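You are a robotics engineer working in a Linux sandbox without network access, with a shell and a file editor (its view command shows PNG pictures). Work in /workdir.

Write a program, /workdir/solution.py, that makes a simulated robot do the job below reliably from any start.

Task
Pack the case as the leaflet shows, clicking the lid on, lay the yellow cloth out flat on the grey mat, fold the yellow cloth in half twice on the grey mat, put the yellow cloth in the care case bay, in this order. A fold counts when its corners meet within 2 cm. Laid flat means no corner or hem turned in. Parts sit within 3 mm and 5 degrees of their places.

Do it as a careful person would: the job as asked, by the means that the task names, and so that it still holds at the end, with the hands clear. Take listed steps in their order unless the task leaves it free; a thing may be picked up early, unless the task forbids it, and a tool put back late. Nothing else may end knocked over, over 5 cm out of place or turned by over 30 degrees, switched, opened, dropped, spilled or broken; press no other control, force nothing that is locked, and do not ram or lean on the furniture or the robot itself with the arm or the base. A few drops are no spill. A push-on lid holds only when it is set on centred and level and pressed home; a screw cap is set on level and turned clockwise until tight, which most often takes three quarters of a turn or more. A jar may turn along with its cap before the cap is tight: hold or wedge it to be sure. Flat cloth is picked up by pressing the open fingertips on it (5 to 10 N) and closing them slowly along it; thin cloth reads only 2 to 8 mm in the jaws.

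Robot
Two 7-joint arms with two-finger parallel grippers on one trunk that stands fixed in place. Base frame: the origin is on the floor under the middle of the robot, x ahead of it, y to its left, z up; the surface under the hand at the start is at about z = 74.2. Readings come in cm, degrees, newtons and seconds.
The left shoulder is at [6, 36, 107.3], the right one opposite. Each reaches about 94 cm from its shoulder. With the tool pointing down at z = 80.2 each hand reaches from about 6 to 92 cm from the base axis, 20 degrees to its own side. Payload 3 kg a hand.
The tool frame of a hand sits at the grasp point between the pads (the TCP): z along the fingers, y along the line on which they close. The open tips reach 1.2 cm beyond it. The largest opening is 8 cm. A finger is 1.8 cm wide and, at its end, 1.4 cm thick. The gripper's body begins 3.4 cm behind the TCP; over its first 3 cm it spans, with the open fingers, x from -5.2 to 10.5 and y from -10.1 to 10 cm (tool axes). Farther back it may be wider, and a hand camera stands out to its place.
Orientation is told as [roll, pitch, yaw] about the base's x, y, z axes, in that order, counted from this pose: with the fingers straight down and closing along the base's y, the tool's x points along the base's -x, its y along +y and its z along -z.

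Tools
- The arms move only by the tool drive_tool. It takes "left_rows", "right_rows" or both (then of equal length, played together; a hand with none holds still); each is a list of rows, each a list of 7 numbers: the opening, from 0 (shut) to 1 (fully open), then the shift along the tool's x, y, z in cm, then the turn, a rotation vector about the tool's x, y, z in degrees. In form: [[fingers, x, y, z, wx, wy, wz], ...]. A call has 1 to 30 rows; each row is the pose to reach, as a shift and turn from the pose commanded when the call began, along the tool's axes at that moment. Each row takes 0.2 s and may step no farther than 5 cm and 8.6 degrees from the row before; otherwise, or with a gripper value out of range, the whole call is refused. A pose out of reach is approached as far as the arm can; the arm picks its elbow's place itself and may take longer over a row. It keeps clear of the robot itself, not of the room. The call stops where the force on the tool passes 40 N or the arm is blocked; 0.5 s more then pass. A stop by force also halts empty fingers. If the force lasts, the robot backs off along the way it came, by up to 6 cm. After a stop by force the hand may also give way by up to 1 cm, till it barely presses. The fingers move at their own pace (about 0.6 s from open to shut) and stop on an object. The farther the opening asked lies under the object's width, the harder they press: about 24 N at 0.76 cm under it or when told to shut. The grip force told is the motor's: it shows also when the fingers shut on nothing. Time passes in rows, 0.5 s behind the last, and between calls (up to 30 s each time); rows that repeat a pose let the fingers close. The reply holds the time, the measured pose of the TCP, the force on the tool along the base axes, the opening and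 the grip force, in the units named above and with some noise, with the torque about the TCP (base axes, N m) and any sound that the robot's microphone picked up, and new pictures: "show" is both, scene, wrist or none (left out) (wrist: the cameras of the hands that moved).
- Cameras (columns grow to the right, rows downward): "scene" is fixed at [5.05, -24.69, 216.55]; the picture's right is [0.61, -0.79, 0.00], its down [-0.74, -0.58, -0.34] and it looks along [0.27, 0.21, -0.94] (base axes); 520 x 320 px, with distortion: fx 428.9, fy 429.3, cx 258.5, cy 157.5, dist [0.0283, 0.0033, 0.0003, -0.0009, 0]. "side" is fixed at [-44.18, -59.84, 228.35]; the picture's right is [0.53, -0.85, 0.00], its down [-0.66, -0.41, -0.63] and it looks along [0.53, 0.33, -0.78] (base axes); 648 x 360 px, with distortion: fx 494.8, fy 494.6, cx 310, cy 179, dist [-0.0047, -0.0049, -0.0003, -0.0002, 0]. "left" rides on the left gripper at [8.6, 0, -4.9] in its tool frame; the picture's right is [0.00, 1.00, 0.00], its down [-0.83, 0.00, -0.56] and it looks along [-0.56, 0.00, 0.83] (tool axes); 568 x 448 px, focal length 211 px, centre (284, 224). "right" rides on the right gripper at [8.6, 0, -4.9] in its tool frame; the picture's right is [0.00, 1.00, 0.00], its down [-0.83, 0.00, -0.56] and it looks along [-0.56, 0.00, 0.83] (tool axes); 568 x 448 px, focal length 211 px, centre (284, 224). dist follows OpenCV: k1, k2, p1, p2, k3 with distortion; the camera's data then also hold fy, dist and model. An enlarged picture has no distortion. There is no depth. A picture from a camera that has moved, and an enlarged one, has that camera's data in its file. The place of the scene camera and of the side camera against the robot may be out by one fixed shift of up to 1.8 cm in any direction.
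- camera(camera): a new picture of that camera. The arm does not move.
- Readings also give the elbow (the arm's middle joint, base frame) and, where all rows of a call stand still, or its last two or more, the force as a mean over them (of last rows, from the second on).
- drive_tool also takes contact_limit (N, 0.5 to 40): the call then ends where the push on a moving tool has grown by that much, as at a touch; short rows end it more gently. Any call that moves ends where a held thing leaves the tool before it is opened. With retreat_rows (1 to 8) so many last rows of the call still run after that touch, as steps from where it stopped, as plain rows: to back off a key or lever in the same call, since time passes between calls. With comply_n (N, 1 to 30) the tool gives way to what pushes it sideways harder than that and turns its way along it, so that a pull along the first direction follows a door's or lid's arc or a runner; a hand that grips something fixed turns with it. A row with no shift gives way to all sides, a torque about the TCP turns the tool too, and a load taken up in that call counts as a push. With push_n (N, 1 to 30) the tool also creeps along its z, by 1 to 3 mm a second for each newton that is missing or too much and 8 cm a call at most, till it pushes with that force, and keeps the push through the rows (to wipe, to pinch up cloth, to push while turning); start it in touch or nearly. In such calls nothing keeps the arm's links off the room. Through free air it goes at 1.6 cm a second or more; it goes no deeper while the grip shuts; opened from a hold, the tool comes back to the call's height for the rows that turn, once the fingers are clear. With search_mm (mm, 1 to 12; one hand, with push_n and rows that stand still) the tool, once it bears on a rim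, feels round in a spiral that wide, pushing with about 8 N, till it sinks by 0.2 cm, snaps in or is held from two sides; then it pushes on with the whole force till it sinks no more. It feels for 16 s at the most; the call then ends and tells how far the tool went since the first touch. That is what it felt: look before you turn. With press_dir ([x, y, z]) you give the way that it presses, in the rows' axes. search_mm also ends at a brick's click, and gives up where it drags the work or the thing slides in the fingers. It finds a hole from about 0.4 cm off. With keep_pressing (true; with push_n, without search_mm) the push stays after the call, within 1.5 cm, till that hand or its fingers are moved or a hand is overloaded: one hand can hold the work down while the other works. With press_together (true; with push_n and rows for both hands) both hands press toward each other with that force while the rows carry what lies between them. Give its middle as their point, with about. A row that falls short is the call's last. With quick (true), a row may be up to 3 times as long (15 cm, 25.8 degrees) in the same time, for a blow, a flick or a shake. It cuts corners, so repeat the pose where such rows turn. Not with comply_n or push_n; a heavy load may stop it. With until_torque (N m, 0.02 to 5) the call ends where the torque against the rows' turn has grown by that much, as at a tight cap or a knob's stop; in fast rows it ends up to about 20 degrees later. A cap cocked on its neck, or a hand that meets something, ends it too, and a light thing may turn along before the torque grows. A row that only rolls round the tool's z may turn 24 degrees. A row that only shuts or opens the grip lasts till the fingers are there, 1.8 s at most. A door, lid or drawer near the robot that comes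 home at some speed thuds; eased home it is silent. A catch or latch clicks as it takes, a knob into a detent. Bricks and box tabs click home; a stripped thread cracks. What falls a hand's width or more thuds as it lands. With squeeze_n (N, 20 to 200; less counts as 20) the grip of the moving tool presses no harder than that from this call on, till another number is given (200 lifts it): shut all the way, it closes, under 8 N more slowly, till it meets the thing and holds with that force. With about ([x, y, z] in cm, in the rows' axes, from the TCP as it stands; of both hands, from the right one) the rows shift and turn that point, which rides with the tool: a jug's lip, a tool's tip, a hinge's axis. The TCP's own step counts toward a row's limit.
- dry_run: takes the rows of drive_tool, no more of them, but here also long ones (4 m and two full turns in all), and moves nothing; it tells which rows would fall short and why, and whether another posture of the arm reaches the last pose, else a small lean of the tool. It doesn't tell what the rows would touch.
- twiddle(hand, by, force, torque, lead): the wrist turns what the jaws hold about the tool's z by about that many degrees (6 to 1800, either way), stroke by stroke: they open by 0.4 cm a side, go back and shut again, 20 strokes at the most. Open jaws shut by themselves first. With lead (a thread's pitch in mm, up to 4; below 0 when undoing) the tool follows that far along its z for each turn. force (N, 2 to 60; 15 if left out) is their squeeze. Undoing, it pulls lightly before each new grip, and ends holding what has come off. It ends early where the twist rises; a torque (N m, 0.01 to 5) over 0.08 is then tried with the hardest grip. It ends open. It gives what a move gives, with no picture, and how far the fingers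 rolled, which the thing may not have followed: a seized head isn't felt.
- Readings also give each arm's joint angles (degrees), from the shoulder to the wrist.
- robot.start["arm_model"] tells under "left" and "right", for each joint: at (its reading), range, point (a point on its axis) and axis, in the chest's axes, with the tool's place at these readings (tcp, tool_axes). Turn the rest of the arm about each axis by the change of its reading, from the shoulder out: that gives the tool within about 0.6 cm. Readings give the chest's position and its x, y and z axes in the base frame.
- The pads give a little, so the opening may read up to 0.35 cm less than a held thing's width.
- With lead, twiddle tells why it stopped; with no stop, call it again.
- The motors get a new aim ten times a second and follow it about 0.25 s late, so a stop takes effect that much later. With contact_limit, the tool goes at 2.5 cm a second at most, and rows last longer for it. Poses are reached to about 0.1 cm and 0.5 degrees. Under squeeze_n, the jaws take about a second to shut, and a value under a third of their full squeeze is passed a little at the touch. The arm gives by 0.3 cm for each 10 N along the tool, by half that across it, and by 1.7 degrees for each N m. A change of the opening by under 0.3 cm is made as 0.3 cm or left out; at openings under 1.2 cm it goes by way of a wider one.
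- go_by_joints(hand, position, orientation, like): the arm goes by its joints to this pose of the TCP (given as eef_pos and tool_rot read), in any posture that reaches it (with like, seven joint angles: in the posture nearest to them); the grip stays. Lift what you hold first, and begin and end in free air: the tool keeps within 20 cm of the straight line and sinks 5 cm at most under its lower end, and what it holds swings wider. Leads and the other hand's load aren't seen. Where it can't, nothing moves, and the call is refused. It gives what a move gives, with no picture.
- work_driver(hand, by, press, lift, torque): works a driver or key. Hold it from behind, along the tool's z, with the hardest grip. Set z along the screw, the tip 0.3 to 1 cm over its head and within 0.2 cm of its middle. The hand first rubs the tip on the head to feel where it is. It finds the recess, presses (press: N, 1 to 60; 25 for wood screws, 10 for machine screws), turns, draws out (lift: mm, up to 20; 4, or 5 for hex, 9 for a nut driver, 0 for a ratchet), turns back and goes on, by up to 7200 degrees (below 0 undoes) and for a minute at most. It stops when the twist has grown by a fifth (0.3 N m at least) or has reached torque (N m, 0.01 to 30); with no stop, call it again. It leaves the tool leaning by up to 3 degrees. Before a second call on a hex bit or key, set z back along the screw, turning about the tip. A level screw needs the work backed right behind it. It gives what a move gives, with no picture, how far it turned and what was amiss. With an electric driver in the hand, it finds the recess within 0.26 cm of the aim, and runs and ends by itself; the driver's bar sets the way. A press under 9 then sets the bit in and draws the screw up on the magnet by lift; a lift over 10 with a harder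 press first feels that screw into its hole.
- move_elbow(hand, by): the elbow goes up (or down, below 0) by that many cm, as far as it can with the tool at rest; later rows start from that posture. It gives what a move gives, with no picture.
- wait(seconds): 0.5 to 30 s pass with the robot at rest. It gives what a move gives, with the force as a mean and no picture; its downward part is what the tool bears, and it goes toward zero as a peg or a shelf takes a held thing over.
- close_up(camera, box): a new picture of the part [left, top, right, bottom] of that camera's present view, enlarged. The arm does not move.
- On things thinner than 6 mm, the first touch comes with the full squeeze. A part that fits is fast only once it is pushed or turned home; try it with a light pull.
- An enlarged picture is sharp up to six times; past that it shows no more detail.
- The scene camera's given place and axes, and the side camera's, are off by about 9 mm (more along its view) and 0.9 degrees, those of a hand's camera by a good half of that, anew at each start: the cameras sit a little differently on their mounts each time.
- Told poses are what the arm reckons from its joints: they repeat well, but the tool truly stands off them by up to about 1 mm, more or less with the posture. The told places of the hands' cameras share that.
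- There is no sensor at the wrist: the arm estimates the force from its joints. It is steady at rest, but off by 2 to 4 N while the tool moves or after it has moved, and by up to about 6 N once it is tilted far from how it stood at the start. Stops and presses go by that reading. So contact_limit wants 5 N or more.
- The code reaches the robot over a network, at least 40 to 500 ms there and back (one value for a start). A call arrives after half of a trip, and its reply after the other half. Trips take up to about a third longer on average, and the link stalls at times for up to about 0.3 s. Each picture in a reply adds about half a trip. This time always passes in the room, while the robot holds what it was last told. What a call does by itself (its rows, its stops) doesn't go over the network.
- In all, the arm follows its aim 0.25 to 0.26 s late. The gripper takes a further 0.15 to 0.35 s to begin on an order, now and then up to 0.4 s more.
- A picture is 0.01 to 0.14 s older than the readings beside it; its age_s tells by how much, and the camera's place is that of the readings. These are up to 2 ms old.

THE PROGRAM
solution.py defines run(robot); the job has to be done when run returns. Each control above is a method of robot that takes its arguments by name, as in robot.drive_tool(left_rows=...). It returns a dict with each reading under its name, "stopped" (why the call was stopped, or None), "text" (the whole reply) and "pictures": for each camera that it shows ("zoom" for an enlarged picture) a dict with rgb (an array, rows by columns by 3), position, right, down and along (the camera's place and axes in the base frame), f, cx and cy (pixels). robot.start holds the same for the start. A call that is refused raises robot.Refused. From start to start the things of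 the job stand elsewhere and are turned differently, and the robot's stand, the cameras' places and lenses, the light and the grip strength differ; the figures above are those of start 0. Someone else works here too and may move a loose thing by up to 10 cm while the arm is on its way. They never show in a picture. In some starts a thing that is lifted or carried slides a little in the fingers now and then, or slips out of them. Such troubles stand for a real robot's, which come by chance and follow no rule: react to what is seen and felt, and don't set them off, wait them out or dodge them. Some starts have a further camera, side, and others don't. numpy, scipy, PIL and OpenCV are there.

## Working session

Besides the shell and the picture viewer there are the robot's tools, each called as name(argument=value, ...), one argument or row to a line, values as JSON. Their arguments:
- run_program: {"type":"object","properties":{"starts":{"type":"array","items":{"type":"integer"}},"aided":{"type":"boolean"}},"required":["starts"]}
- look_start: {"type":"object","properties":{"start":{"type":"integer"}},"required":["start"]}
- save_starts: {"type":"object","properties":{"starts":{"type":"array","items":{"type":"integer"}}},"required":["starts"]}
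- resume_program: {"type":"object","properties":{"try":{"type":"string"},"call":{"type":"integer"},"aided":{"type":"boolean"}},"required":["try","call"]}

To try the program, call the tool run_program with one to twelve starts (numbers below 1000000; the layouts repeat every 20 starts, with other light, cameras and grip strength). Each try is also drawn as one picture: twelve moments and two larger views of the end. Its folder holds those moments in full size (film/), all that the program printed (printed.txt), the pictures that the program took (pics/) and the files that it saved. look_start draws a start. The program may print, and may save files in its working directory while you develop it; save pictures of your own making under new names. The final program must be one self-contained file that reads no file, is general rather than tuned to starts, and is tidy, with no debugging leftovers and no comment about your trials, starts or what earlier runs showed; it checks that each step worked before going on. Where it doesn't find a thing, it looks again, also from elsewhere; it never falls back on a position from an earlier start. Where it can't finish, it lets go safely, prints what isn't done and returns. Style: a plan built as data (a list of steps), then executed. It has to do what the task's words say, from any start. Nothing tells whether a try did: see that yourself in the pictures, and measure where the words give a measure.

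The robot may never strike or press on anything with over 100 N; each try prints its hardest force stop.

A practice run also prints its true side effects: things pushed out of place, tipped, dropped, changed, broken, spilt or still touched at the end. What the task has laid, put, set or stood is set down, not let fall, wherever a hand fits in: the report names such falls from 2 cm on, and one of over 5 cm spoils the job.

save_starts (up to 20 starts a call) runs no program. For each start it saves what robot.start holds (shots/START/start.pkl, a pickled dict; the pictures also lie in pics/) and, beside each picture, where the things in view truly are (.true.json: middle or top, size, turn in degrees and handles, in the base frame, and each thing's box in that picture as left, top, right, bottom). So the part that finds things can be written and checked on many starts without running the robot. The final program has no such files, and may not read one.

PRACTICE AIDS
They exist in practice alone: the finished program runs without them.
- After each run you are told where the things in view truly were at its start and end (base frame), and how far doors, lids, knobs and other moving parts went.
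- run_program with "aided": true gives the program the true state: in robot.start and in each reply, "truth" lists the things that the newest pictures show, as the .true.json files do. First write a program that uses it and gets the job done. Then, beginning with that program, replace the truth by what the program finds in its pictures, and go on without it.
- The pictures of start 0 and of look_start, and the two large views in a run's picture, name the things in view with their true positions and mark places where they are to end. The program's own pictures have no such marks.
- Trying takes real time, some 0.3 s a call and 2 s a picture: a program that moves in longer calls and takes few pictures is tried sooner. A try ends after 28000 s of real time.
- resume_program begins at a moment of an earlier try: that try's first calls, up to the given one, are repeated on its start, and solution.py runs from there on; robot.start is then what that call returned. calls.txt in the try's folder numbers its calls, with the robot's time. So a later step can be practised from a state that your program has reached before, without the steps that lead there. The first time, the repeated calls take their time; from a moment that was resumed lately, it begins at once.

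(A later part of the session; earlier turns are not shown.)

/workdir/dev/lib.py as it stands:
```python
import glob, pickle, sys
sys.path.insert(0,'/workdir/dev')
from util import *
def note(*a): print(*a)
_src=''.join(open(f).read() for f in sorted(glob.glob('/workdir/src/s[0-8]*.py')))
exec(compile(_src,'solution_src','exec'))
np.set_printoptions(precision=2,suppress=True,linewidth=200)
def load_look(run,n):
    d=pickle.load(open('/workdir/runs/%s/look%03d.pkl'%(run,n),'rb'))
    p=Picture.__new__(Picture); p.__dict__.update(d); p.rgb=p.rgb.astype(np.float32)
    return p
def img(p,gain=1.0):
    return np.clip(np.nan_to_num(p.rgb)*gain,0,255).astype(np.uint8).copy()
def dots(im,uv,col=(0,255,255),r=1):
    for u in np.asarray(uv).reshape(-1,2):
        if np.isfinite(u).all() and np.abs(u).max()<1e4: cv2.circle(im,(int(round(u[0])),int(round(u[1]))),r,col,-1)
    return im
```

```bash
cd /workdir; cat src/s70_spread.py
```

```text
# ---------------------------------------------------------------- the job: laying the cloth out flat

INSET = 2.4  # how far from its tip a corner is pinched
# Ways to pinch a corner: (inset, opening, turn of the jaws from closing along the diagonal).
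PINCHES = ((INSET, GATHER, 0.0), (3.0, 4.4, -45.0), (3.0, 4.6, 0.0), (3.4, 4.6, -90.0))
ROOM_FOR_TWO = -21.0  # right of this y, the left hand does not fit in before the right one


@dataclass
class Hem:
    """A side of the cloth's outline: its end for each hand, the way along x that it faces when held, and its flaw."""
    ends: dict
    way: int
    flaw: float

    @property
    def askew(self):
        return wrap(bearing(self.ends["left"].xy - self.ends["right"].xy) - 90)

    def outward(self, hand):
        """The bearing in which this hand's corner points."""
        return self.askew + bearing([self.way, SIDE[hand]])


class Spreader:
    """Opens the cloth up and lays it out on the mat.

    Cloth that is drawn over the table trails its farthest corner, flat and alone. That gives one corner;
    held there and near the opposite one, it trails a neighbouring one. Held by two neighbours, it is laid out and smoothed.
    """

    def __init__(self, draper):
        self.draper, self.bench, self.rig = draper, draper.bench, draper.rig
        self.chance = np.random.default_rng(0)
        self.setbacks = 0
        self.twist = {"left": -90.0, "right": 90.0}  # each hand's yaw less the bearing in which the held corner points

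    @property
    def middle(self):
        """Where the middle of the flat cloth belongs: on the mat, a little away from the case."""
        return self.bench.mat.world(0.0, 1.2)

    @property
    def open_ground(self):
        """A place beside the case and before the leaflet that both hands reach well."""
        x, y = self.bench.mat.origin
        return np.array([np.clip(50, x - 10, x + 4), np.clip(-2, y + 10, y + 20)])

    # judging

    def lies_flat(self, outline):
        """Whether the outline is a square on the mat, with whole corners and straight hems."""
        corners = outline.corners()
        pairs = list(zip(corners, corners[1:] + corners[:1]))
        sides = [np.linalg.norm(a.xy - b.xy) for a, b in pairs]
        bends = [outline.bend(a, b) for a, b in pairs]
        out = np.abs(self.bench.mat.local([corner.xy for corner in corners])).max()
        note("flat?", outline.area, np.array(sides), np.array([c.flaw for c in corners]), np.array(bends), out)
        return (outline.whole and outline.area > 0.98 * CLOTH_SIDE ** 2 and min(sides) > CLOTH_SIDE - 1.5
                and max(corner.flaw for corner in corners) < 2 and max(bends) < 1 and out < MAT_SIDE / 2 - 0.1)

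    @staticmethod
    def hems(outline):
        """The right, far, left and near side. One that is straight and of full length, with a clean corner, has little flaw."""
        corners, hems = outline.corners(), []
        for first, second in zip(corners, corners[1:] + corners[:1]):
            way = 1 if (second.xy - first.xy) @ heading(135) > 0 else -1
            right, left = (first, second)[::way]
            flaw = (min(first.flaw, second.flaw) + max(first.flaw, second.flaw) / 5 + outline.bend(first, second) / 3
                    + abs(np.linalg.norm(first.xy - second.xy) - CLOTH_SIDE + 1) / 6)
            hems.append(Hem({"left": left, "right": right}, way, flaw))
        return hems

    def can_take(self, hem):
        left, right = (hem.ends[hand].xy[1] for hand in HANDS)
        return ((left > right + 15 or left > max(right - 7, ROOM_FOR_TWO))
                and all(self.pinches(hand, hem.ends[hand].xy, hem.outward(hand)) for hand in HANDS))

    def ears(self, outline):
        """The corners that are turned in, or that stand up and seem so from outside: (hand, place, shortfall)."""
        box, z, found = outline.box(), self.bench.mat_top + 0.15, []
        for signs in np.array([(-1, -1), (1, -1), (1, 1), (-1, 1)]):
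            hand = "left" if signs[1] > 0 else "right"
            guess = box.world(*signs * (outline.size() / 2 - 0.4))
            picture = self.bench.view(hand, at(guess, z), 24, -90 * SIDE[hand], 0, 10)
            apex, short = Outline(picture, guess, z, 11).apex(Frame(guess, box.yaw), signs)
            if short > 0.9: show_top(picture, apex, 'ear %.1f' % short, 8, marks=[apex])
            note("curl", apex, short, true_corner(apex))
            if short > 1.2:
                found.append((hand, apex, short))
        return found

    # steps

    def pinches(self, hand, tip, outward, later=None):
        """The ways in which the hand can pinch a tip that points along the bearing `outward`: (pose, opening).

        The jaws stand so that the wrist is at ease when the tip points along the bearing `later`.
        """
        later = 70 * SIDE[hand] if later is None else later
        at_ease = self.rig.easy_yaw(hand, self.middle + [0, 12 * SIDE[hand]])
        ways = []
        for inset, opening, swing in PINCHES:
            xy = tip - inset * heading(outward)
            twists = sorted((SIDE[hand] * swing + side for side in (-90, 90)), key=lambda twist: abs(wrap(later + twist - at_ease)))
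            yaws = self.rig.wrist_yaw(hand, xy, outward + np.array(twists))
            ways += [(self.draper.touching(hand, xy, yaw), opening) for yaw in yaws if self.draper.can_touch(hand, xy, yaw)][:1]
        return ways

    def take(self, hand, tip, outward, later=None, skip=0, on_outline=True):
        """Pinches the cloth by a tip. Flat cloth may slide under a finger, so it tries one way after the other."""
        for attempt in range(skip, len(PINCHES) + skip):
            ways = self.pinches(hand, tip, outward, later)
            if not ways:
                break
            touch, opening = ways[attempt % len(ways)]
            self.twist[hand] = touch[3] - outward
            note("   take", hand, wrap(self.twist[hand]), true_corner(tip))
            if self.draper.pinch({hand: touch}, opening):
                return True
            self.draper.release([hand], 2.0)
            if on_outline:
                tip = self.find_again(hand, tip, outward)
        return False

    def find_again(self, hand, tip, outward):
        """Where a tip lies after a pinch has shifted it, as the hand above it sees it."""
        z = self.bench.floor_at(tip) + 0.3
        try:
            points = Outline(self.rig.look(hand, at(tip, z), 9), tip, z, 10).points
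        except Trouble:
            return tip
        near = points[np.linalg.norm(points - tip, axis=1) < 4.0]
        return near[np.argmax(near @ heading(outward))] if len(near) else tip

    def take_likeliest_corner(self, outline):
        """Pinches the tip of the heap that looks most like a corner, with the left hand if that reaches it."""
        tips = [(min(tip.flaw, 3.0), tip.xy, bearing(-tip.inward)) for tip in outline.tips()] + [(4.0, outline.centre, 0.0)]
        choices = [(flaw + self.chance.uniform(0, self.setbacks) + 10 * (hand == "right"), hand, xy, outward)
                   for flaw, xy, outward in tips for hand in HANDS if self.pinches(hand, xy, outward)]
        if not choices:
            raise Trouble("the cloth lies out of reach")
        return self.take(*min(choices, key=lambda choice: choice[0])[1:], skip=1)

    def yaw_for(self, hand, xy, outward):
        """The yaw at which the held corner points along the bearing `outward`, or else against it."""
        yaw = self.rig.wrist_yaw(hand, xy, outward + self.twist[hand])
        return yaw if abs(yaw - self.rig.easy_yaw(hand, xy)) < 130 else self.rig.wrist_yaw(hand, xy, yaw, 180)

    def trail_out(self, hand):
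        """Hangs the cloth from one hand and lays it along the open ground, toward the left."""
        draper = self.draper
        end = self.open_ground + [0, 24 if hand == "left" else 20]
        yaw = self.yaw_for(hand, end, 90.0) if hand == "left" else 60.0
        self.bench.give_room(hand, end - [0, 45 * (hand == "left")])
        start = self.rig.pose(hand)
        draper.last_seen = start[:2]
        if not draper.carry({hand: draper.aloft(hand, start[:2], max(start[2] - self.bench.mat_top, 30), start[3])}):
            return False
        draper.last_seen = self.open_ground + [0, 10]
        return (draper.drape(lambda short, height: {hand: draper.aloft(hand, end - [0, short], height, yaw)}, 40, 5, 4.0)
                and draper.carry({hand: draper.aloft(hand, end - [0, 2.5], 3.5, yaw, 20.0 * (hand == "left"))}))

    @staticmethod
    def trailing_corner(outline, way):
        """The point that reaches farthest along the bearing `way`, and the bearing in which it points."""
        tip = outline.tip(int(np.argmax(outline.points @ heading(way))))
        note("trailing", tip.xy, tip.angle, tip.crooked, true_corner(tip.xy))
        return tip.xy, way + np.clip(wrap(bearing(-tip.inward) - way), -50, 50)

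    def look_behind(self, expected, yaw):
        """The outline of the trailing end, as the free right hand sees it; None if there is no cloth."""
        try:
            return self.draper.outline_from("right", expected, 27, 17, yaw)
        except Trouble:
            return None

    def take_across(self):
        """With the cloth in one hand: gets a corner into the left hand, and a hem near the opposite corner into the right."""
        draper, rig = self.draper, self.rig
        for _ in range(4):
            hand, = self.bench.holding
            if not self.trail_out(hand):
                return False
            outline = self.look_behind(self.open_ground - [0, 11], 30) if hand == "left" else None
            if outline:
                corner, outward = self.trailing_corner(outline, -90)
                note("   length", np.linalg.norm(corner - rig.pose("left")[:2]))
                if 28.7 < np.linalg.norm(corner - rig.pose("left")[:2]) < 37:
                    hems = [outline.edge(outline.stretch(outline.nearest(corner), way, way)[0], 2.5) for way in (-6.5, 6.5)]
                    hem, inward = max(hems, key=lambda side: side[1][1])
                    outward += wrap(bearing(-inward) - outward) / 2
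                    return self.take("right", hem + 1.6 * inward + INSET * heading(outward), outward, on_outline=False)
            draper.release()
            if not self.take("left", *self.trailing_corner(draper.survey(), -90)):
                return False
        return False

    def take_neighbour(self):
        """Lays the cloth down toward the robot, and moves the right hand's hold to the corner that then trails."""
        draper, rig = self.draper, self.rig
        span = np.linalg.norm((rig.pose("left") - rig.pose("right"))[:2]) + 0.5
        end = np.array([max(self.bench.mat.origin[0] - 16, 33), self.open_ground[1]])
        if not self.lay(end, -1, span, 25.0, 3.0, 0.0):
            return False
        draper.release(["right"])
        if not draper.carry({"left": draper.aloft("left", rig.pose("left")[:2] + [1.0, -1.0], 3.0, rig.pose("left")[3], 12.0)}):
            return False
        outline = self.look_behind(end + [19, -3], 45)
        if not outline:
            return False
        corner, outward = self.trailing_corner(outline, 0)
        note("   apart", np.linalg.norm(corner - rig.pose("left")[:2]))
        return 19 < np.linalg.norm(corner - rig.pose("left")[:2]) < 30 and self.take("right", corner, outward, skip=1)

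    def lay(self, end, way, span, length, drag, toe):
        """Hangs the cloth between both hands, turns it to face along x and lays it down, the hands ending beside `end`.

        `toe` is how far the held corners point ahead rather than sideways.
        """
        draper, splay = self.draper, 7.0
        now = {hand: self.rig.pose(hand) for hand in HANDS}
        ends = {hand: end + [0, SIDE[hand] * span / 2] for hand in HANDS}
        yaws = {hand: self.yaw_for(hand, ends[hand], SIDE[hand] * (90 - toe * way)) for hand in HANDS}
        middle, askew = (now["left"] + now["right"])[:2] / 2, wrap(bearing(now["left"] - now["right"]) - 90)

        def turned(part):
            centre = middle + part * (end - [way * (length + drag - 2.2), 0] - middle)
            return {hand: draper.aloft(hand, centre + SIDE[hand] * span / 2 * heading(90 + (1 - part) * askew),
                                       18 + np.sqrt(part) * (length - 14.5), now[hand][3] + part * (yaws[hand] - now[hand][3]), splay)
                    for hand in HANDS}

        def station(short, height):
            return {hand: draper.aloft(hand, ends[hand] - [way * short, 0], height, yaws[hand], splay * (height > 4)) for hand in HANDS}

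        draper.last_seen = end - [way * length / 2, 0]
        parts = np.linspace(0, 1, 1 + int(abs(askew) / 30), endpoint=False)
        return draper.carry(*map(turned, parts)) and draper.drape(station, length, drag)

    def lay_out(self, middle, way, span):
        """Lays the cloth, held by two neighbouring corners, out around this place."""
        return self.lay(middle + [13.0 if way > 0 else -13.5, 0], way, span, CLOTH_SIDE - 2.0, 4.5, 45.0)

    def open_up(self, outline):
        """From any heap to the cloth lying roughly open, where both hands get at all its hems. False if a step fails."""
        return (self.take_likeliest_corner(outline) and self.take_across() and self.take_neighbour()
                and self.lay_out(np.maximum(self.middle, [0, ROOM_FOR_TWO + 13.5]), 1, 22.7))

    def lay_again(self, hem, way):
        """Takes the cloth by the corners of one hem and lays it out on the mat; against the hem's own way, it turns over."""
        if not all(self.take(hand, hem.ends[hand].xy, hem.outward(hand), bearing([way, SIDE[hand]])) for hand in HANDS):
            return False
        return self.lay_out(self.middle, way, max(np.linalg.norm((self.rig.pose("left") - self.rig.pose("right"))[:2]) - 0.5, 22.0))

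    def smooth(self, hem, beyond):
        """Draws the corners of one hem apart, and to `beyond` past their places. The opposite hem unrolls behind."""
        inset, way = 1.9, hem.way
        ends = {hand: self.middle + (CLOTH_SIDE / 2 - inset) * np.array([way, SIDE[hand]]) + [way * beyond, 0.3 * SIDE[hand]]
                for hand in HANDS}
        starts = {hand: tip.xy - inset * np.array([way, SIDE[hand]]) for hand, tip in hem.ends.items()}
        for hand in HANDS:
            ends[hand][0] = way * max(way * ends[hand][0], way * starts[hand][0] + 1.0)
        pitch = {hand: max((self.rig.lean(hand, xy[hand], 0.0) for xy in (starts, ends)), key=abs) for hand in HANDS}
        self.draper.slide({hand: self.draper.touching(hand, starts[hand], 0.0, pitch[hand]) for hand in HANDS}, ends)
        self.draper.last_seen = self.middle

    def uncurl(self, hand, apex, short, outward):
        """Sweeps a corner that stands up or lies turned in outward, and bends it back."""
        draper, rig = self.draper, self.rig
        yaws = rig.wrist_yaw(hand, apex, bearing(outward) + np.array([-90, 90]))
        yaws = [yaw for yaw in yaws if draper.can_touch(hand, apex - 2.3 * outward, yaw)]
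        if not yaws or short > 3.5:
            return
        yaw = min(yaws, key=lambda yaw: abs(yaw - rig.easy_yaw(hand, apex)))
        pitch = rig.lean(hand, apex - 2.3 * outward, yaw)
        start, end = (draper.touching(hand, apex - inset * outward, yaw, pitch) + pose((0, 0), 0.4)
                      for inset in (3.6 + 2 * max(short, 1.7), 2.3))
        rig.opening[hand] = 3.4
        self.bench.give_room(hand, start)
        if self.bench.fly(hand, raised(start, self.bench.table + 5)):
            rig.go(hand, start, end, step=0.8, rest=1)
            rig.play({hand: [rig.pose(hand)] * 5}, push_n=4)
            rig.close_along([hand], [*np.linspace(3.4, 1.3, 5), 0.7, 0.7, 0.7], push_n=7)
            rig.close_along([hand], [*np.linspace(1.3, 3.6, 5), 3.6, 3.6], push_n=7)
            draper.rise([hand], 6.0, step=2.5)
        cloth_note("   uncurled")

    def put_down(self):
        """After a step that failed: lays down what is still held, and lets go."""
        if len(self.bench.holding) == 1 and self.rig.pose(*self.bench.holding)[2] > self.bench.table + 6:
            self.trail_out(*self.bench.holding)
        self.draper.release()

    def finish(self):
        """Smooths cloth that lies roughly open on the mat. True once it lies flat."""
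        draper = self.draper
        way, smoothed, uncurled = 0, 0, 0
        while True:
            outline = draper.survey()
            share = outline.area / CLOTH_SIDE ** 2
            _, far, _, near = hems = self.hems(outline)
            cloth_note("spread"); note("   hem", np.array([h.flaw for h in hems]), share, smoothed, uncurled)
            if (share < min(0.82 + 0.03 * smoothed, 0.93) or abs(outline.box().yaw) > 20
                    or (np.abs(outline.centre - self.middle) > [8, 4]).any()):
                return False
            nearly_flat = smoothed > 1 and share > 0.97
            ears = self.ears(outline) if nearly_flat else []
            if nearly_flat and not ears and self.lies_flat(outline):
                return True
            if ears and uncurled < 2:
                for hand, apex, short in ears:
                    self.uncurl(hand, apex, short, unit(apex - outline.centre))
                uncurled += 1
            elif smoothed < 5:
                way = -way or min(far, near, key=lambda hem: hem.flaw).way
                self.smooth(far if way > 0 else near, 3.0 if not smoothed or ears or share < 0.955 else 0.0)
                smoothed, uncurled = smoothed + 1, min(uncurled, 1)
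            else:
                return False

    def spread(self):
        """Lays the cloth out flat on the mat."""
        laid_again = 0
        for _ in range(7):
            self.put_down()
            if self.finish():
                return
            outline = self.draper.outline
            share = outline.area / CLOTH_SIDE ** 2
            hems = [hem for hem in self.hems(outline) if hem.flaw < 2.4 and self.can_take(hem)]
            if hems and share > 0.42 and laid_again < 3:
                hem = min(hems, key=lambda hem: hem.flaw + abs(hem.askew) / 200)
                tucked_under = share > 0.96 and np.linalg.norm(outline.centre - self.middle) < 4
                note("lay again", hem.askew, hem.way, hem.flaw, tucked_under)
                laid_again, done = laid_again + 1, self.lay_again(hem, -hem.way if tucked_under else hem.way)
            else:
                note("open up")
                laid_again, done = 0, self.open_up(outline)
            if not done: note("step failed")
            self.setbacks += not done
        raise Trouble("the cloth could not be laid out flat")
```

```bash
cd /workdir; ls runs | tail -30; ls runs/083* | head -30; ls -la dev/src_bak1 dev/src_bak2; diff dev/src_bak1/s80_fold.py src/s80_fold.py | head -250; cat dev/sp.sh dev/pk.py dev/chead.py
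```

```text
085_start11
085_start17
085_start18
085_start3
086_start12
086_start17
086_start18
087_start22
088_start22
089_start22
090_start22
091_start22
092_start22
093_start22
094_start22
095_start22
096_start22
097_start22
098_start40
098_start41
098_start42
098_start43
098_start44
098_start46
098_start48
098_start51
098_start52
098_start57
098_start65
098_start78
runs/083_start21:
bench.pkl
calls.txt
film
film.png
log.txt
look001.pkl
look002.pkl
look003.pkl
look004.pkl
look005.pkl
look006.pkl
look007.pkl
look008.pkl
look009.pkl
look010.pkl
look011.pkl
look012.pkl
look013.pkl
look014.pkl
look015.pkl
look016.pkl
look017.pkl
look018.pkl
look019.pkl
look020.pkl
look021.pkl
look022.pkl
look023.pkl
look024.pkl
dev/src_bak1:
total 92
drwxr-xr-x 2 agent agent  4096 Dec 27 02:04 .
drwxr-xr-x 4 agent agent  4096 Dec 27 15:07 ..
-rw-r--r-- 1 agent agent   522 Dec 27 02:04 s00_head.py
-rw-r--r-- 1 agent agent 10128 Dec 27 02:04 s10_geom.py
-rw-r--r-- 1 agent agent 14762 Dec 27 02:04 s20_parts.py
-rw-r--r-- 1 agent agent  3834 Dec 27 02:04 s30_cloth.py
-rw-r--r-- 1 agent agent  9084 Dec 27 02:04 s40_rig.py
-rw-r--r-- 1 agent agent  7761 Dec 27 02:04 s45_bench.py
-rw-r--r-- 1 agent agent 22576 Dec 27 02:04 s50_pack.py
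-rw-r--r-- 1 agent agent  2325 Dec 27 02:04 s60_cloth_hands.py

dev/src_bak2:
total 144
drwxr-xr-x 2 agent agent  4096 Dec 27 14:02 .
drwxr-xr-x 4 agent agent  4096 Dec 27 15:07 ..
-rw-r--r-- 1 agent agent   580 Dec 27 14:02 s00_head.py
-rw-r--r-- 1 agent agent 10146 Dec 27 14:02 s10_geom.py
-rw-r--r-- 1 agent agent 15246 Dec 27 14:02 s20_parts.py
-rw-r--r-- 1 agent agent  7533 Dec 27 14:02 s30_cloth.py
-rw-r--r-- 1 agent agent 11049 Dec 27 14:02 s40_rig.py
-rw-r--r-- 1 agent agent  8942 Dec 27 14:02 s45_bench.py
-rw-r--r-- 1 agent agent 23640 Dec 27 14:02 s50_pack.py
-rw-r--r-- 1 agent agent  9846 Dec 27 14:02 s60_cloth_hands.py
-rw-r--r-- 1 agent agent 18725 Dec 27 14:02 s70_spread.py
-rw-r--r-- 1 agent agent 10325 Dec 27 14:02 s80_fold.py
-rw-r--r-- 1 agent agent  1826 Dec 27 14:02 s90_plan.py
#!/bin/bash
# compact view of the cloth work
for d in /workdir/runs/$1_start${2:-*}; do echo "== $(basename $d)"; sed -n '/PACKED/,$p' $d/log.txt | grep -v 'time cap' | grep -E 'PACKED|length|apart|failed|   hem|pinch \[|STOP|take|LOST|curl \[|lay again|open up|DONE|TROUBLE|excess|not there' | sed -E "s/array//g; s/  */ /g; s/np.float64//g; s/[][(),'{}]//g; s/left/L/g; s/right/R/g; s/pinch [LR] /=/; s/take ([LR]) (-?[0-9]+)\.[0-9]+ true/\1\2 c/; s/CLOTH LOST ([LR]).* ([0-9]+)\.[0-9]*$/lost\2/; s/lost7[56]//; s/STOP.*(left the tool|L the tool).*/STOPheld/; s/STOP.*(other arm|40 N|blocked|body).*/STOP \1/; s/STOP.*out of reach.*/STOPreach/; s/length/len/; s/step failed/FAIL/; s/hem .* ([0-9.]+) ([0-9]) ([0-9])$/S\1/; s/curl .* ([0-9.]+) true.*/c\1/; s/lay again (-?[0-9]+)\.[0-9]+ (-?1) ([0-9.]+) (.).*/AGAIN \1 \2 \3\4/; s/open up/OPEN/; s/^ ?([0-9]+)\.[0-9] ([0-9]+) (DONE|TROUBLE|PACKED)/\1 \2 \3@\1/; s/(lay|fold|put) the cloth //; s/ the cloth//; s/out flat on the mat/FLAT/" | awk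 '{$1="";$2=""; printf "%s|",$0}' | sed 's/  */ /g; s/| |/|/g; s/| =/=/g; s/| /|/g; s/c /c/g'; echo; done
"""top views of the look before a log line matching a pattern"""
import sys,re; sys.path.insert(0,'/workdir/dev')
from lib import *
run,pat,half=sys.argv[1],sys.argv[2],float(sys.argv[3]); ims=[]
for d in sorted(glob.glob('/workdir/runs/%s_start*'%run)):
    n=None
    for l in open(d+'/log.txt'):
        m=re.search(r'look (\d+)',l)
        if m: n=int(m.group(1))
        elif re.search(pat,l):
            p=load_look(d.split('/')[-1],n); t=[x for x in p.truth or [] if x['name']=='yellow cloth']
            c=np.array(t[0]['centre'][:2]); g=Grid(c,half,160/half); im=np.ascontiguousarray(np.clip(np.nan_to_num(g.view(p,74.4))*1.2,0,255).astype(np.uint8)[::-1,::-1])
            for k,q in enumerate(t[0]['own_corners']):
                u=tuple(int(v) for v in (g.size-1-g.cells(p.on_plane(p.pixels(q),74.4)))[::-1]); cv2.circle(im,u,2,(255,0,0),-1); cv2.putText(im,str(k),(u[0]+4,u[1]),0,.4,(255,0,0),1)
            cv2.putText(im,d[-2:],(3,14),0,.5,(0,255,255),1); ims.append(cv2.resize(im,(320,320)))
            if len(sys.argv)<5: break
ims+=[ims[0]*0]*(-len(ims)%4)
cv2.imwrite('/workdir/v/s.png',np.vstack([np.hstack(ims[i:i+4]) for i in range(0,len(ims),4)])[...,::-1])
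import glob
def restore(robot):
    """dev: a Bench as it was after packing, for resumed runs"""
    bench=Bench(robot); rig=bench.rig
    t=robot.camera(camera='scene')['truth']; T={x['name']:x for x in t}
    key=np.array(T['yellow cloth']['centre'][:2]); m=np.array((T['grey mat'].get('top') or T['grey mat']['centre'])[:2])
    best=None
    for f in glob.glob('/workdir/runs/0*/bench.pkl'):
        d=pickle.load(open(f,'rb')); run=f.split('/')[-2]
        if TRY and run!=TRY: continue
        e=np.linalg.norm(d['mat']['origin']-m)
        if best is None or e<best[0]: best=(e,d,run)
    d=best[1]; bench.table=d['table']; bench.mat=Frame(**d['mat']); bench.case=Frame(**d['case']); rig.mount=d['mount']; rig.grey=d['grey']
    bench.packed=list(PARTS); bench.feet={p:bench.seat(p) for p in PARTS}
    for h in HANDS: rig.opening[h]=0. if rig.state[h+'_grasp_force']>5 else rig.width(h)
    bench.holding={h for h in HANDS if rig.opening[h]==0 and rig.width(h)>.08}
    note('restored',best[2],bench.mat); return bench
def cloth_truth(tag=None):
    t=truth('yellow cloth') or _SEEN.get('yellow cloth')
    if not t: return np.full((4,3),np.nan)
    if tag: note(tag,np.array(t['own_corners']).tolist(),'open',t['lies_open'],'top',t['top_z'])
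    return np.array(t['own_corners'])
_SHOTS=[]
def _flush():
    n=len(_SHOTS); cols=4; S=320; M=np.zeros((-(-n//cols)*S,cols*S,3),np.uint8)
    for k,(im,tag) in enumerate(_SHOTS):
        im=cv2.resize(im,(S,S),interpolation=cv2.INTER_AREA); cv2.putText(im,'%d %s'%(k,tag),(3,14),0,0.5,(0,255,255),1); M[k//cols*S:k//cols*S+S,k%cols*S:k%cols*S+S]=im
    cv2.imwrite('shots.png',M[:,:,::-1])
def show_top(picture,centre,tag,half=21,z=74.3,marks=()):
    g=Grid(centre,half,320/2/half); im=np.ascontiguousarray(np.clip(np.nan_to_num(g.view(picture,z)),0,255).astype(np.uint8)[::-1,::-1])
    def px(xy): return tuple(int(round(v)) for v in (g.size-1-g.cells(xy))[::-1])
    for k,c in enumerate(cloth_truth()):
        if np.isfinite(c).all():
            u=px(picture.on_plane(picture.pixels(c),z)); cv2.circle(im,u,3,(255,0,0),1); cv2.putText(im,str(k),(u[0]+4,u[1]),0,0.4,(255,0,0),1)
    for m in marks: cv2.drawMarker(im,px(m),(0,0,255),cv2.MARKER_CROSS,8,1)
    _SHOTS.append((im,tag)); _flush()
def snap(tag,target=None,r=20,cam='scene'):
    """dev: enlarged view of a fixed camera"""
    rig=_RIG[0]; robot=rig.robot
    if cam not in _CAM: _CAM[cam]=robot.camera(camera=cam)['pictures'][cam]
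    p=_CAM[cam]; target=np.array(target if target is not None else (truth('yellow cloth') or _SEEN['yellow cloth'])['centre'],float)
    d=target-np.array(p['position']); z=d@p['along']; u=np.array([p['cx']+p['f']*(d@p['right'])/z,p['cy']+p['f']*(d@p['down'])/z]); k=r*p['f']/z
    H,W=p['rgb'].shape[:2]; u=np.clip(u,k,np.array([W,H])-k)
    o=robot.close_up(camera=cam,box=[int(u[0]-k),int(u[1]-k),int(u[0]+k),int(u[1]+k)])
    _SHOTS.append((np.ascontiguousarray(o['pictures']['zoom']['rgb']),tag)); _flush()
_CAM={}
def hand_snap(hand,tag,target=None,r=None):
    rig=_RIG[0]
    if target is None: im=rig.robot.camera(camera=hand)['pictures'][hand]['rgb']; im=im[:,60:-60]
    else:
        im=np.clip(np.nan_to_num(_look(rig,hand,target,r).rgb),0,255).astype(np.uint8); w=(im.shape[1]-im.shape[0])//2; im=im[:,w:im.shape[1]-w] if w>0 else im
    _SHOTS.append((np.ascontiguousarray(im),tag)); _flush()
TRY=None
Picture.hide_=Picture.hide
def raw_snap(hand,*a,**k):
    Picture.hide=lambda *a:None
    try: _hs(hand,*a,**k)
    finally: Picture.hide=Picture.hide_
_hs=hand_snap; hand_snap=raw_snap
def variant():
    import os
    f='/workdir/dev/variant'; k=int(open(f).read()) if os.path.exists(f) else 0
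    open(f,'w').write(str(k+1)); return k
def lean_place(dr,h,xy,z,yaw,tilt=None):
    p=dr.place(h,xy,z,yaw)
    return p if tilt is None else tilted(pose(xy,z,yaw),np.array(tilt,float))
def touch2(dr,P,extra=0.):
    rig=dr.rig; T=dr.bench.mat_top; top=T+12
    lift={h:TIP*np.cos(np.radians(np.hypot(*P[h][4:])))+.9*abs(np.sin(np.radians(np.hypot(*P[h][4:]))))*.6 for h in P}
    r=through(rig,{h:raised(rig.pose(h),max(top,rig.pose(h)[2])) for h in P},{h:raised(P[h],top) for h in P},{h:raised(P[h],T+lift[h]+2) for h in P},{h:raised(P[h],T+lift[h]+.45+extra) for h in P},step=4,rest=1)
    rig.play({h:[rig.pose(h)]*5 for h in P},push_n=4); return r,{h:(round(float(rig.pose(h)[2]-T-lift[h]),2),round(rig.force(h)[2])) for h in P}
def pinch2(dr,spots,opening=5.,push=8,rate=1.5,lift=1.0,tag='',shift=None):
    """spots: hand -> (xy, yaw[, tilt]); both at once"""
    bench,rig=dr.bench,dr.rig; T=bench.mat_top
    for h in spots: rig.opening[h]=opening
    P={h:lean_place(dr,h,m[0],T+TIP,*m[1:]) for h,m in spots.items()}
    r,z=touch2(dr,P)
    if tag:
        for h in P: hand_snap(h,h+' touch',rig.pose(h)[:3]-[0,0,1],4.5)
    O=[*np.linspace(opening,0,2+int(rate*opening)),0,0,0,0]
    for h in P: rig.opening[h]=0
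    def row(h,o):
        s=np.zeros(3) if not shift else at(shift[h],0.)@attitude(*rig.pose(h)[3:])*(1-o/opening)
        return [float(o)/8,*s.tolist(),0.,0.,0.]
    rig.state=rig.robot.drive_tool(**{h+'_rows':[row(h,o) for o in O] for h in P},push_n=push); w=[rig.width(h) for h in P]; st=rig.state['stopped']
    rig.play({h:[rig.pose(h)]*2 for h in P})
    rig.move({h:[raised(rig.pose(h),rig.pose(h)[2]+lift)] for h in P},step=1,rest=2)
    note('pinch2',tag,r,z,st,w,'->',[rig.width(h) for h in P]); return all(rig.width(h)>.09 for h in P)
def shifted(dr,base,d,z,keep=False):
    return {h:(np.r_[p[:2]+d,z,p[3:]] if keep else dr.place(h,p[:2]+d,z,p[3])) for h,p in base.items()}
def nudge(dr,h,xy,yaw,d,opening=5.,tilt=None,push=5,tag=''):
    rig=dr.rig; T=dr.bench.mat_top; rig.opening[h]=opening
    r,z=touch2(dr,{h:lean_place(dr,h,xy,T+TIP,yaw,tilt)})
    p=rig.pose(h); r=rig.go(h,np.r_[p[:2]+d,p[2:]],step=.5,rest=1,push_n=push)
    rig.go(h,raised(rig.pose(h),T+6),step=2.,rest=1); note('nudge',z,r); return gaps('nudged '+tag)
def cloth_note(tag):
    t=truth('yellow cloth') or _SEEN.get('yellow cloth')
    if not t: return
    C=np.array(t['own_corners']); g={'%d%d'%(j,i):round(float(np.linalg.norm(C[i]-C[j])),1) for i in range(4) for j in range(i) if np.linalg.norm(C[i]-C[j])<6}
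    note(tag,str((C-[0,0,74.2]).round(1).tolist()).replace(' ',''),t['lies_open'],round(t['top_z']-74.2,1),str(g).replace(' ','').replace("'",''))
def true_corner(xy):
    C=cloth_truth(); d=np.linalg.norm(C[:,:2]-xy,axis=1); return 'true %d %.1f'%(np.argmin(d),d.min()) if np.isfinite(d).all() else ''
def shown(picture,outline):
    ext=np.abs(outline.points-outline.centre).max()
    show_top(picture,outline.centre,'%d'%_RIG[0].state['clock'],11 if ext<10 else 21 if ext<19 else 26,marks=[t.xy for t in outline.tips()])
def dims(outline,tag):
    c=outline.corners(); P=list(zip(c,c[1:]+c[:1]))
    note(tag,'size',outline.size(),'area',outline.area,'sides',np.array([np.linalg.norm(a.xy-b.xy) for a,b in P]),'flaw',np.array([t.flaw for t in c]),'bend',np.array([outline.bend(a,b) for a,b in P]),np.array([t.xy for t in c]).round(1).tolist()); cloth_note(tag)diff: dev/src_bak1/s80_fold.py: No such file or directory
```

```bash
cd /workdir; for d in runs/083_* runs/085_* runs/086_* runs/087_*; do echo "== $d"; sed -n '/FLAT/,$p' $d/log.txt | grep -E 'pinch \[|bared|laid|excess|measure \[|toppled|TROUBLE|DONE' | sed -E 's/\[\[.*\]\]//' | cut -c1-110 | tr -s ' ' | awk '{$2="";printf "%s|",$0}'; echo; done; ls runs/083_start21 | grep -v look; python3 dev/pk.py 083 'DONE fold the cloth in half again' 11
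```

```text
== runs/083_start21

== runs/083_start22
569.7  pinch [('left', 0.22), ('right', 0.22)]|582.3  laid 0.49 2.8 {01:0.7,23:0.8}|593.0  measure 0.51 0.9 {01:0.6,23:0.8}|593.0  excess [0.45 0.28] 0.98|593.0  DONE fold the cloth in half|601.9  bared 0.00 0.00 0.51 0.9 {01:0.6,23:0.8}|612.0  bared 1.33 0.78 0.52 1.1 {01:0.6,23:1.1}|641.7  pinch [('left', 0.47), ('right', 0.0)]|658.5  bared 0.00 0.38 0.49 1.4 {01:1.0,23:0.9}|668.6  bared 1.07 1.20 0.5 1.5 {01:1.0,23:1.2}|700.3  pinch [('left', 0.47), ('right', 0.22)]|711.8  laid 0.23 3.2 {01:0.7,02:1.2,12:0.6,03:1.6,13:1.5,23:1.3}|716.5  toppled 0.24 3.5 {01:0.6,02:1.0,12:0.6,03:1.3,13:1.3,23:1.1}|727.2  measure 0.27 2.1 {01:0.6,02:1.1,12:0.6,03:1.2,13:1.3,23:1.1}|727.2  excess [0.8 0.4] 0.95|747.9  measure 0.26 2.1 {01:0.7,02:0.9,12:0.6,03:1.4,13:1.4,23:1.0}|747.9  excess [0.78 0.18] 0.94|747.9  DONE fold the cloth in half again|755.9  measure 0.26 2.1 {01:0.7,02:0.9,12:0.6,03:1.4,13:1.4,23:1.0}|755.9  excess [0.76 0.22] 0.94|772.8  pinch [('right', 0.0)]|779.5  measure 0.27 2.2 {01:5.2,02:4.8,12:0.5,03:3.8,13:1.4,23:1.2}|779.5  excess [1.32 2.19] 0.84|779.5  TROUBLE put the cloth in the bay the corners of the cloth do not meet|806.0  pinch [('left', 0.22)]|865.8  pinch [('left', 0.19)]|919.3  pinch [('right', 0.25)]|958.8  pinch [('right', 0.0)]|976.2  pinch [('right', 0.19)]|996.3  TROUBLE lay the cloth out flat on the mat time cap|996.3  TROUBLE lay the cloth out flat on the mat time cap|996.3  TROUBLE lay the cloth out flat on the mat time cap|996.3  TROUBLE lay the cloth out flat on the mat time cap|996.3  TROUBLE lay the cloth out flat on the mat time cap|996.3  TROUBLE lay the cloth out flat on the mat time cap|
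== runs/083_start23
780.5  pinch [('left', 0.2), ('right', 0.2)]|792.3  laid 0.49 3.0 {12:1.1,03:1.0}|803.2  measure 0.52 1.7 {12:1.1,03:1.0}|803.2  excess [0.96 0.13] 0.97|803.2  DONE fold the cloth in half|812.8  bared 0.00 0.00 0.52 1.7 {12:1.1,03:1.0}|822.3  bared 1.33 0.39 0.52 0.9 {12:0.5,03:0.7}|831.7  bared 0.69 0.93 0.52 1.2 {12:0.4,03:0.8}|862.4  pinch [('left', 0.1), ('right', 0.32)]|867.1  TROUBLE fold the cloth in half again the cloth slipped out of the fingers|918.7  pinch [('left', 0.31)]|977.0  pinch [('left', 0.22)]|1031.4  pinch [('left', 0.26)]|1088.5  pinch [('left', 0.27)]|1144.4  pinch [('left', 1.28)]|1147.1  TROUBLE lay the cloth out flat on the mat time cap|1147.1  TROUBLE lay the cloth out flat on the mat time cap|1147.1  TROUBLE lay the cloth out flat on the mat time cap|1147.1  TROUBLE lay the cloth out flat on the mat time cap|1147.1  TROUBLE lay the cloth out flat on the mat time cap|1147.1  TROUBLE lay the cloth out flat on the mat time cap|
== runs/083_start24
736.5  pinch [('left', 0.21), ('right', 0.21)]|748.7  laid 0.49 2.9 {01:0.2,23:0.9}|759.2  measure 0.53 1.2 {01:0.2,23:0.9}|759.2  excess [0.5 0.2] 0.99|759.2  DONE fold the cloth in half|768.7  bared 0.00 0.00 0.53 1.2 {01:0.2,23:0.9}|778.2  bared 1.33 1.01 0.54 1.2 {01:0.6,23:1.6}|808.7  pinch [('left', 0.53), ('right', 0.16)]|819.4  laid 0.25 3.3 {01:1.9,02:2.3,12:0.8,03:2.0,13:0.9,23:1.4}|823.0  toppled 0.24 3.0 {01:1.2,02:1.6,12:0.6,03:1.4,13:1.0,23:1.5}|833.9  measure 0.26 2.4 {01:1.3,02:1.6,12:0.6,03:1.4,13:1.0,23:1.5}|833.9  excess [0.53 0.29] 0.96|853.3  measure 0.26 2.4 {01:0.5,02:0.6,12:0.1,03:1.8,13:1.4,23:1.4}|853.3  excess [0.27 0.43] 0.96|853.3  DONE fold the cloth in half again|860.4  measure 0.26 2.4 {01:0.5,02:0.6,12:0.1,03:1.8,13:1.4,23:1.4}|860.4  excess [0.34 0.39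] 0.96|876.1  pinch [('right', 0.37)]|897.1  toppled 0.24 3.3 {01:0.3,02:0.3,12:0.2,03:1.4,13:1.2,23:1.2}|902.4  measure 0.25 3.1 {01:0.3,02:0.4,12:0.2,03:1.4,13:1.2,23:1.2}|902.4  excess [0.19 0.37] 0.96|902.4  DONE put the cloth in the bay|
== runs/083_start26
995.2  pinch [('left', 0.22), ('right', 0.26)]|1008.8  laid 0.5 2.8 {12:0.5,03:0.8}|1020.0  measure 0.53 0.8 {12:0.5,03:0.8}|1020.0  excess [0.26 0.1 ] 0.99|1020.0  DONE fold the cloth in half|1029.9  bared 0.00 0.00 0.53 0.8 {12:0.5,03:0.8}|1041.6  bared 1.33 0.72 0.53 1.0 {12:0.4,03:1.3}|1072.3  pinch [('left', 0.42), ('right', 0.32)]|1083.7  laid 0.24 3.1 {01:0.7,02:1.4,12:1.1,03:1.4,13:1.0,23:2.0}|1088.0  toppled 0.25 2.7 {01:0.6,02:1.0,12:0.8,03:1.4,13:1.1,23:1.7}|1099.3  measure 0.27 1.8 {01:0.6,02:1.0,12:0.8,03:1.4,13:1.0,23:1.6}|1099.3  excess [0.29 0.24] 0.99|1121.1  measure 0.27 1.3 {01:0.4,02:1.6,12:1.4,03:1.1,13:0.9,23:1.6}|1121.1  excess [0.3 0.2] 0.99|1121.1  DONE fold the cloth in half again|1129.2  measure 0.27 1.3 {01:0.4,02:1.6,12:1.4,03:1.1,13:0.9,23:1.6}|1129.2  excess [0.39 0.18] 0.98|1146.8  pinch [('right', 0.46)]|1168.5  toppled 0.25 3.1 {01:0.5,02:0.8,12:0.4,03:1.0,13:0.8,23:1.0}|1174.3  measure 0.26 1.9 {01:0.5,02:0.8,12:0.4,03:1.0,13:0.8,23:1.0}|1174.3  excess [0.33 0.42] 0.98|1174.3  DONE put the cloth in the bay|
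== runs/083_start28

== runs/083_start30
673.7  pinch [('left', 0.22), ('right', 0.22)]|686.6  laid 0.5 2.8 {01:1.4,23:0.1}|698.1  measure 0.52 1.4 {01:1.4,23:0.1}|698.1  excess [0.51 0.33] 0.98|698.1  DONE fold the cloth in half|707.7  bared 0.00 0.00 0.52 1.4 {01:1.4,23:0.1}|718.2  bared 1.33 0.71 0.53 1.1 {01:1.7,23:0.6}|750.6  pinch [('left', 0.48), ('right', 0.33)]|761.7  laid 0.24 3.3 {01:1.6,02:1.8,12:1.7,03:0.6,13:1.3,23:1.3}|767.0  toppled 0.25 3.0 {01:1.6,02:1.3,12:1.5,03:0.5,13:1.4,23:0.9}|778.5  measure 0.27 1.7 {01:1.7,02:1.3,12:1.5,03:0.5,13:1.5,23:0.9}|778.5  excess [0.56 0.4 ] 0.98|799.2  measure 0.27 1.4 {01:1.3,02:1.0,12:2.0,03:0.3,13:1.6,23:0.9}|799.2  excess [0.32 1.04] 0.95|799.2  DONE fold the cloth in half again|806.5  measure 0.27 1.4 {01:1.3,02:1.0,12:2.0,03:0.3,13:1.6,23:0.9}|806.5  excess [0.4 1.02] 0.95|822.5  pinch [('right', 0.18)]|843.4  toppled 0.27 3.6 {01:4.2,02:2.1,12:2.8,03:1.0,13:3.6,23:1.4}|848.8  measure 0.27 3.6 {01:4.2,02:2.1,12:2.8,03:1.0,13:3.5,23:1.3}|848.8  excess [0.11 2.6 ] 0.9|848.8  TROUBLE put the cloth in the bay the corners of the cloth do not meet|870.9  pinch [('left', 0.0)]|888.0  pinch [('left', 0.0)]|921.8  pinch [('left', 0.22)]|990.1  pinch [('left', 0.22)]|1035.3  pinch [('right', 0.22)]|1085.2  pinch [('right', 0.0)]|1103.5  pinch [('right', 0.22)]|1126.3  TROUBLE lay the cloth out flat on the mat time cap|1126.3  TROUBLE lay the cloth out flat on the mat time cap|1126.3  TROUBLE lay the cloth out flat on the mat time cap|1126.3  TROUBLE lay the cloth out flat on the mat time cap|1126.3  TROUBLE lay the cloth out flat on the mat time cap|1126.3  TROUBLE lay the cloth out flat on the mat time cap|
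== runs/083_start31
815.2  pinch [('left', 0.2), ('right', 0.2)]|829.9  laid 0.49 2.8 {12:0.4,03:0.6}|841.5  measure 0.51 1.5 {12:0.4,03:0.6}|841.5  excess [0.74 0.25] 0.97|841.5  DONE fold the cloth in half|850.5  bared 0.00 0.00 0.51 1.5 {12:0.4,03:0.6}|860.8  bared 1.33 0.53 0.51 1.0 {12:0.6,03:0.2}|871.0  bared 0.55 0.71 0.51 1.1 {12:0.7,03:0.3}|900.3  pinch [('left', 0.24), ('right', 0.0)]|925.6  bared 0.00 0.00 0.49 1.9 {12:1.2,03:0.5}|936.2  bared 1.70 1.34 0.48 2.2 {12:1.5,03:0.2}|972.3  pinch [('left', 0.36), ('right', 0.0)]|982.6  TROUBLE fold the cloth in half again the strip could not be pinched|1014.6  pinch [('left', 0.26)]|1035.0  pinch [('right', 0.24)]|1111.0  pinch [('left', 0.26)]|1170.2  pinch [('left', 0.32)]|1228.3  pinch [('left', 0.26)]|1285.2  pinch [('left', 0.19)]|1342.6  pinch [('left', 0.15)]|1345.6  TROUBLE lay the cloth out flat on the mat time cap|1345.6  TROUBLE lay the cloth out flat on the mat time cap|1345.6  TROUBLE lay the cloth out flat on the mat time cap|1345.6  TROUBLE lay the cloth out flat on the mat time cap|1345.6  TROUBLE lay the cloth out flat on the mat time cap|1345.6  TROUBLE lay the cloth out flat on the mat time cap|
== runs/083_start34
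815.9  pinch [('left', 0.23), ('right', 0.2)]|829.3  laid 0.5 2.8 {12:1.3,03:0.7}|840.3  measure 0.52 1.7 {12:1.3,03:0.7}|840.3  excess [0.45 0.13] 0.98|840.3  DONE fold the cloth in half|850.5  bared 0.00 0.00 0.52 1.7 {12:1.3,03:0.7}|861.3  bared 1.33 0.39 0.51 0.8 {12:0.8,03:0.3}|871.9  bared 0.69 0.73 0.51 1.1 {12:0.7,03:0.4}|902.8  pinch [('left', 0.31), ('right', 0.2)]|914.2  laid 0.23 3.4 {01:1.9,02:0.9,12:1.1,03:0.6,13:1.3,23:0.5}|919.3  toppled 0.25 2.8 {01:1.0,02:0.5,12:0.8,03:0.2,13:0.9,23:0.4}|930.5  measure 0.27 2.0 {01:1.1,02:0.5,12:0.8,03:0.2,13:0.9,23:0.4}|930.5  excess [0.37 0.24] 0.98|952.2  measure 0.27 1.4 {01:0.9,02:0.9,12:1.4,03:0.2,13:0.9,23:0.7}|952.2  excess [0.43 0.32] 0.97|952.2  DONE fold the cloth in half again|960.0  measure 0.27 1.4 {01:0.9,02:0.9,12:1.4,03:0.2,13:0.9,23:0.7}|960.0  excess [0.39 0.4 ] 0.97|977.3  pinch [('right', 0.43)]|998.4  toppled 0.24 3.6 {01:0.5,02:1.1,12:0.8,03:0.4,13:0.3,23:0.7}|1004.1  measure 0.25 2.0 {01:0.4,02:1.1,12:0.8,03:0.4,13:0.3,23:0.7}|1004.1  excess [0.3 0.4] 0.99|1004.1  DONE put the cloth in the bay|
== runs/083_start37

== runs/083_start45
980.8  TROUBLE fold the cloth in half the cloth could not be pinched|1059.4  DONE lay the cloth out flat on the mat|1069.4  TROUBLE fold the cloth in half the cloth could not be pinched|1143.3  DONE lay the cloth out flat on the mat|1170.0  pinch [('left', 0.23), ('right', 0.23)]|1185.2  laid 0.5 2.8 {12:0.9,03:0.5}|1197.8  measure 0.53 1.7 {12:0.9,03:0.6}|1197.8  excess [0.7 0.19] 0.98|1197.8  DONE fold the cloth in half|1207.5  bared 0.00 0.00 0.53 1.7 {12:0.9,03:0.6}|1219.0  bared 1.33 0.47 0.51 0.9 {12:0.8,03:0.2}|1230.3  bared 0.61 0.65 0.51 1.0 {12:0.9,03:0.1}|1263.0  pinch [('left', 0.23), ('right', 0.0)]|1280.0  bared 0.00 0.64 0.47 2.1 {12:0.5,03:1.2}|1291.7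  bared 0.81 0.92 0.47 2.0 {12:0.7,03:1.0}|1304.4  bared 0.53 1.26 0.48 2.1 {12:1.1,03:0.9}|1336.1  pinch [('left', 0.27), ('right', 0.2)]|1347.7  laid 0.25 3.7 {02:3.5,12:3.5,03:0.6,23:2.9}|1353.2  toppled 0.26 3.5 {02:2.8,12:3.4,03:0.6,13:5.7,23:2.3}|1364.5  measure 0.27 3.2 {02:2.9,12:3.4,03:0.7,13:5.7,23:2.3}|1364.5  excess [1.78 0.56] 0.91|1385.6  measure 0.28 3.0 {01:5.8,02:3.0,12:3.0,03:0.7,13:5.9,23:2.9}|1385.6  excess [1.78 0.64] 0.91|1385.6  DONE fold the cloth in half again|1393.3  measure 0.28 3.0 {01:5.8,02:3.0,12:3.0,03:0.7,13:5.9,23:2.9}|1393.3  excess [1.75 0.62] 0.91|1410.9  pinch [('right', 0.2)]|1432.0  toppled 0.28 4.2 {01:5.9,02:5.2,12:2.5,03:3.2,13:4.8,23:3.4}|1437.7  measure 0.28 4.2 {01:5.9,02:5.2,12:2.5,03:3.2,13:4.8,23:3.4}|1437.7  excess [3.45 2.54] 0.8|1437.7  TROUBLE put the cloth in the bay the corners of the cloth do not meet|1437.7  TROUBLE lay the cloth out flat on the mat time cap|1437.7  TROUBLE lay the cloth out flat on the mat time cap|1437.7  TROUBLE lay the cloth out flat on the mat time cap|1437.7  TROUBLE lay the cloth out flat on the mat time cap|
== runs/083_start58
851.6  TROUBLE fold the cloth in half the cloth could not be pinched|923.1  DONE lay the cloth out flat on the mat|933.0  TROUBLE fold the cloth in half the cloth could not be pinched|1008.5  DONE lay the cloth out flat on the mat|1018.4  TROUBLE fold the cloth in half the cloth could not be pinched|1089.9  DONE lay the cloth out flat on the mat|1100.2  TROUBLE fold the cloth in half the cloth could not be pinched|1174.6  DONE lay the cloth out flat on the mat|1184.5  TROUBLE fold the cloth in half the cloth could not be pinched|1259.8  DONE lay the cloth out flat on the mat|1270.1  TROUBLE fold the cloth in half the cloth could not be pinched|1344.7  DONE lay the cloth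 out flat on the mat|1355.8  TROUBLE fold the cloth in half the cloth could not be pinched|
== runs/085_start10

== runs/085_start11

== runs/085_start17

== runs/085_start18

== runs/085_start3

== runs/086_start12

== runs/086_start17

== runs/086_start18

== runs/087_start22

bench.pkl
calls.txt
film
film.png
log.txt
pics
printed.txt
shots.png
solution.py
```

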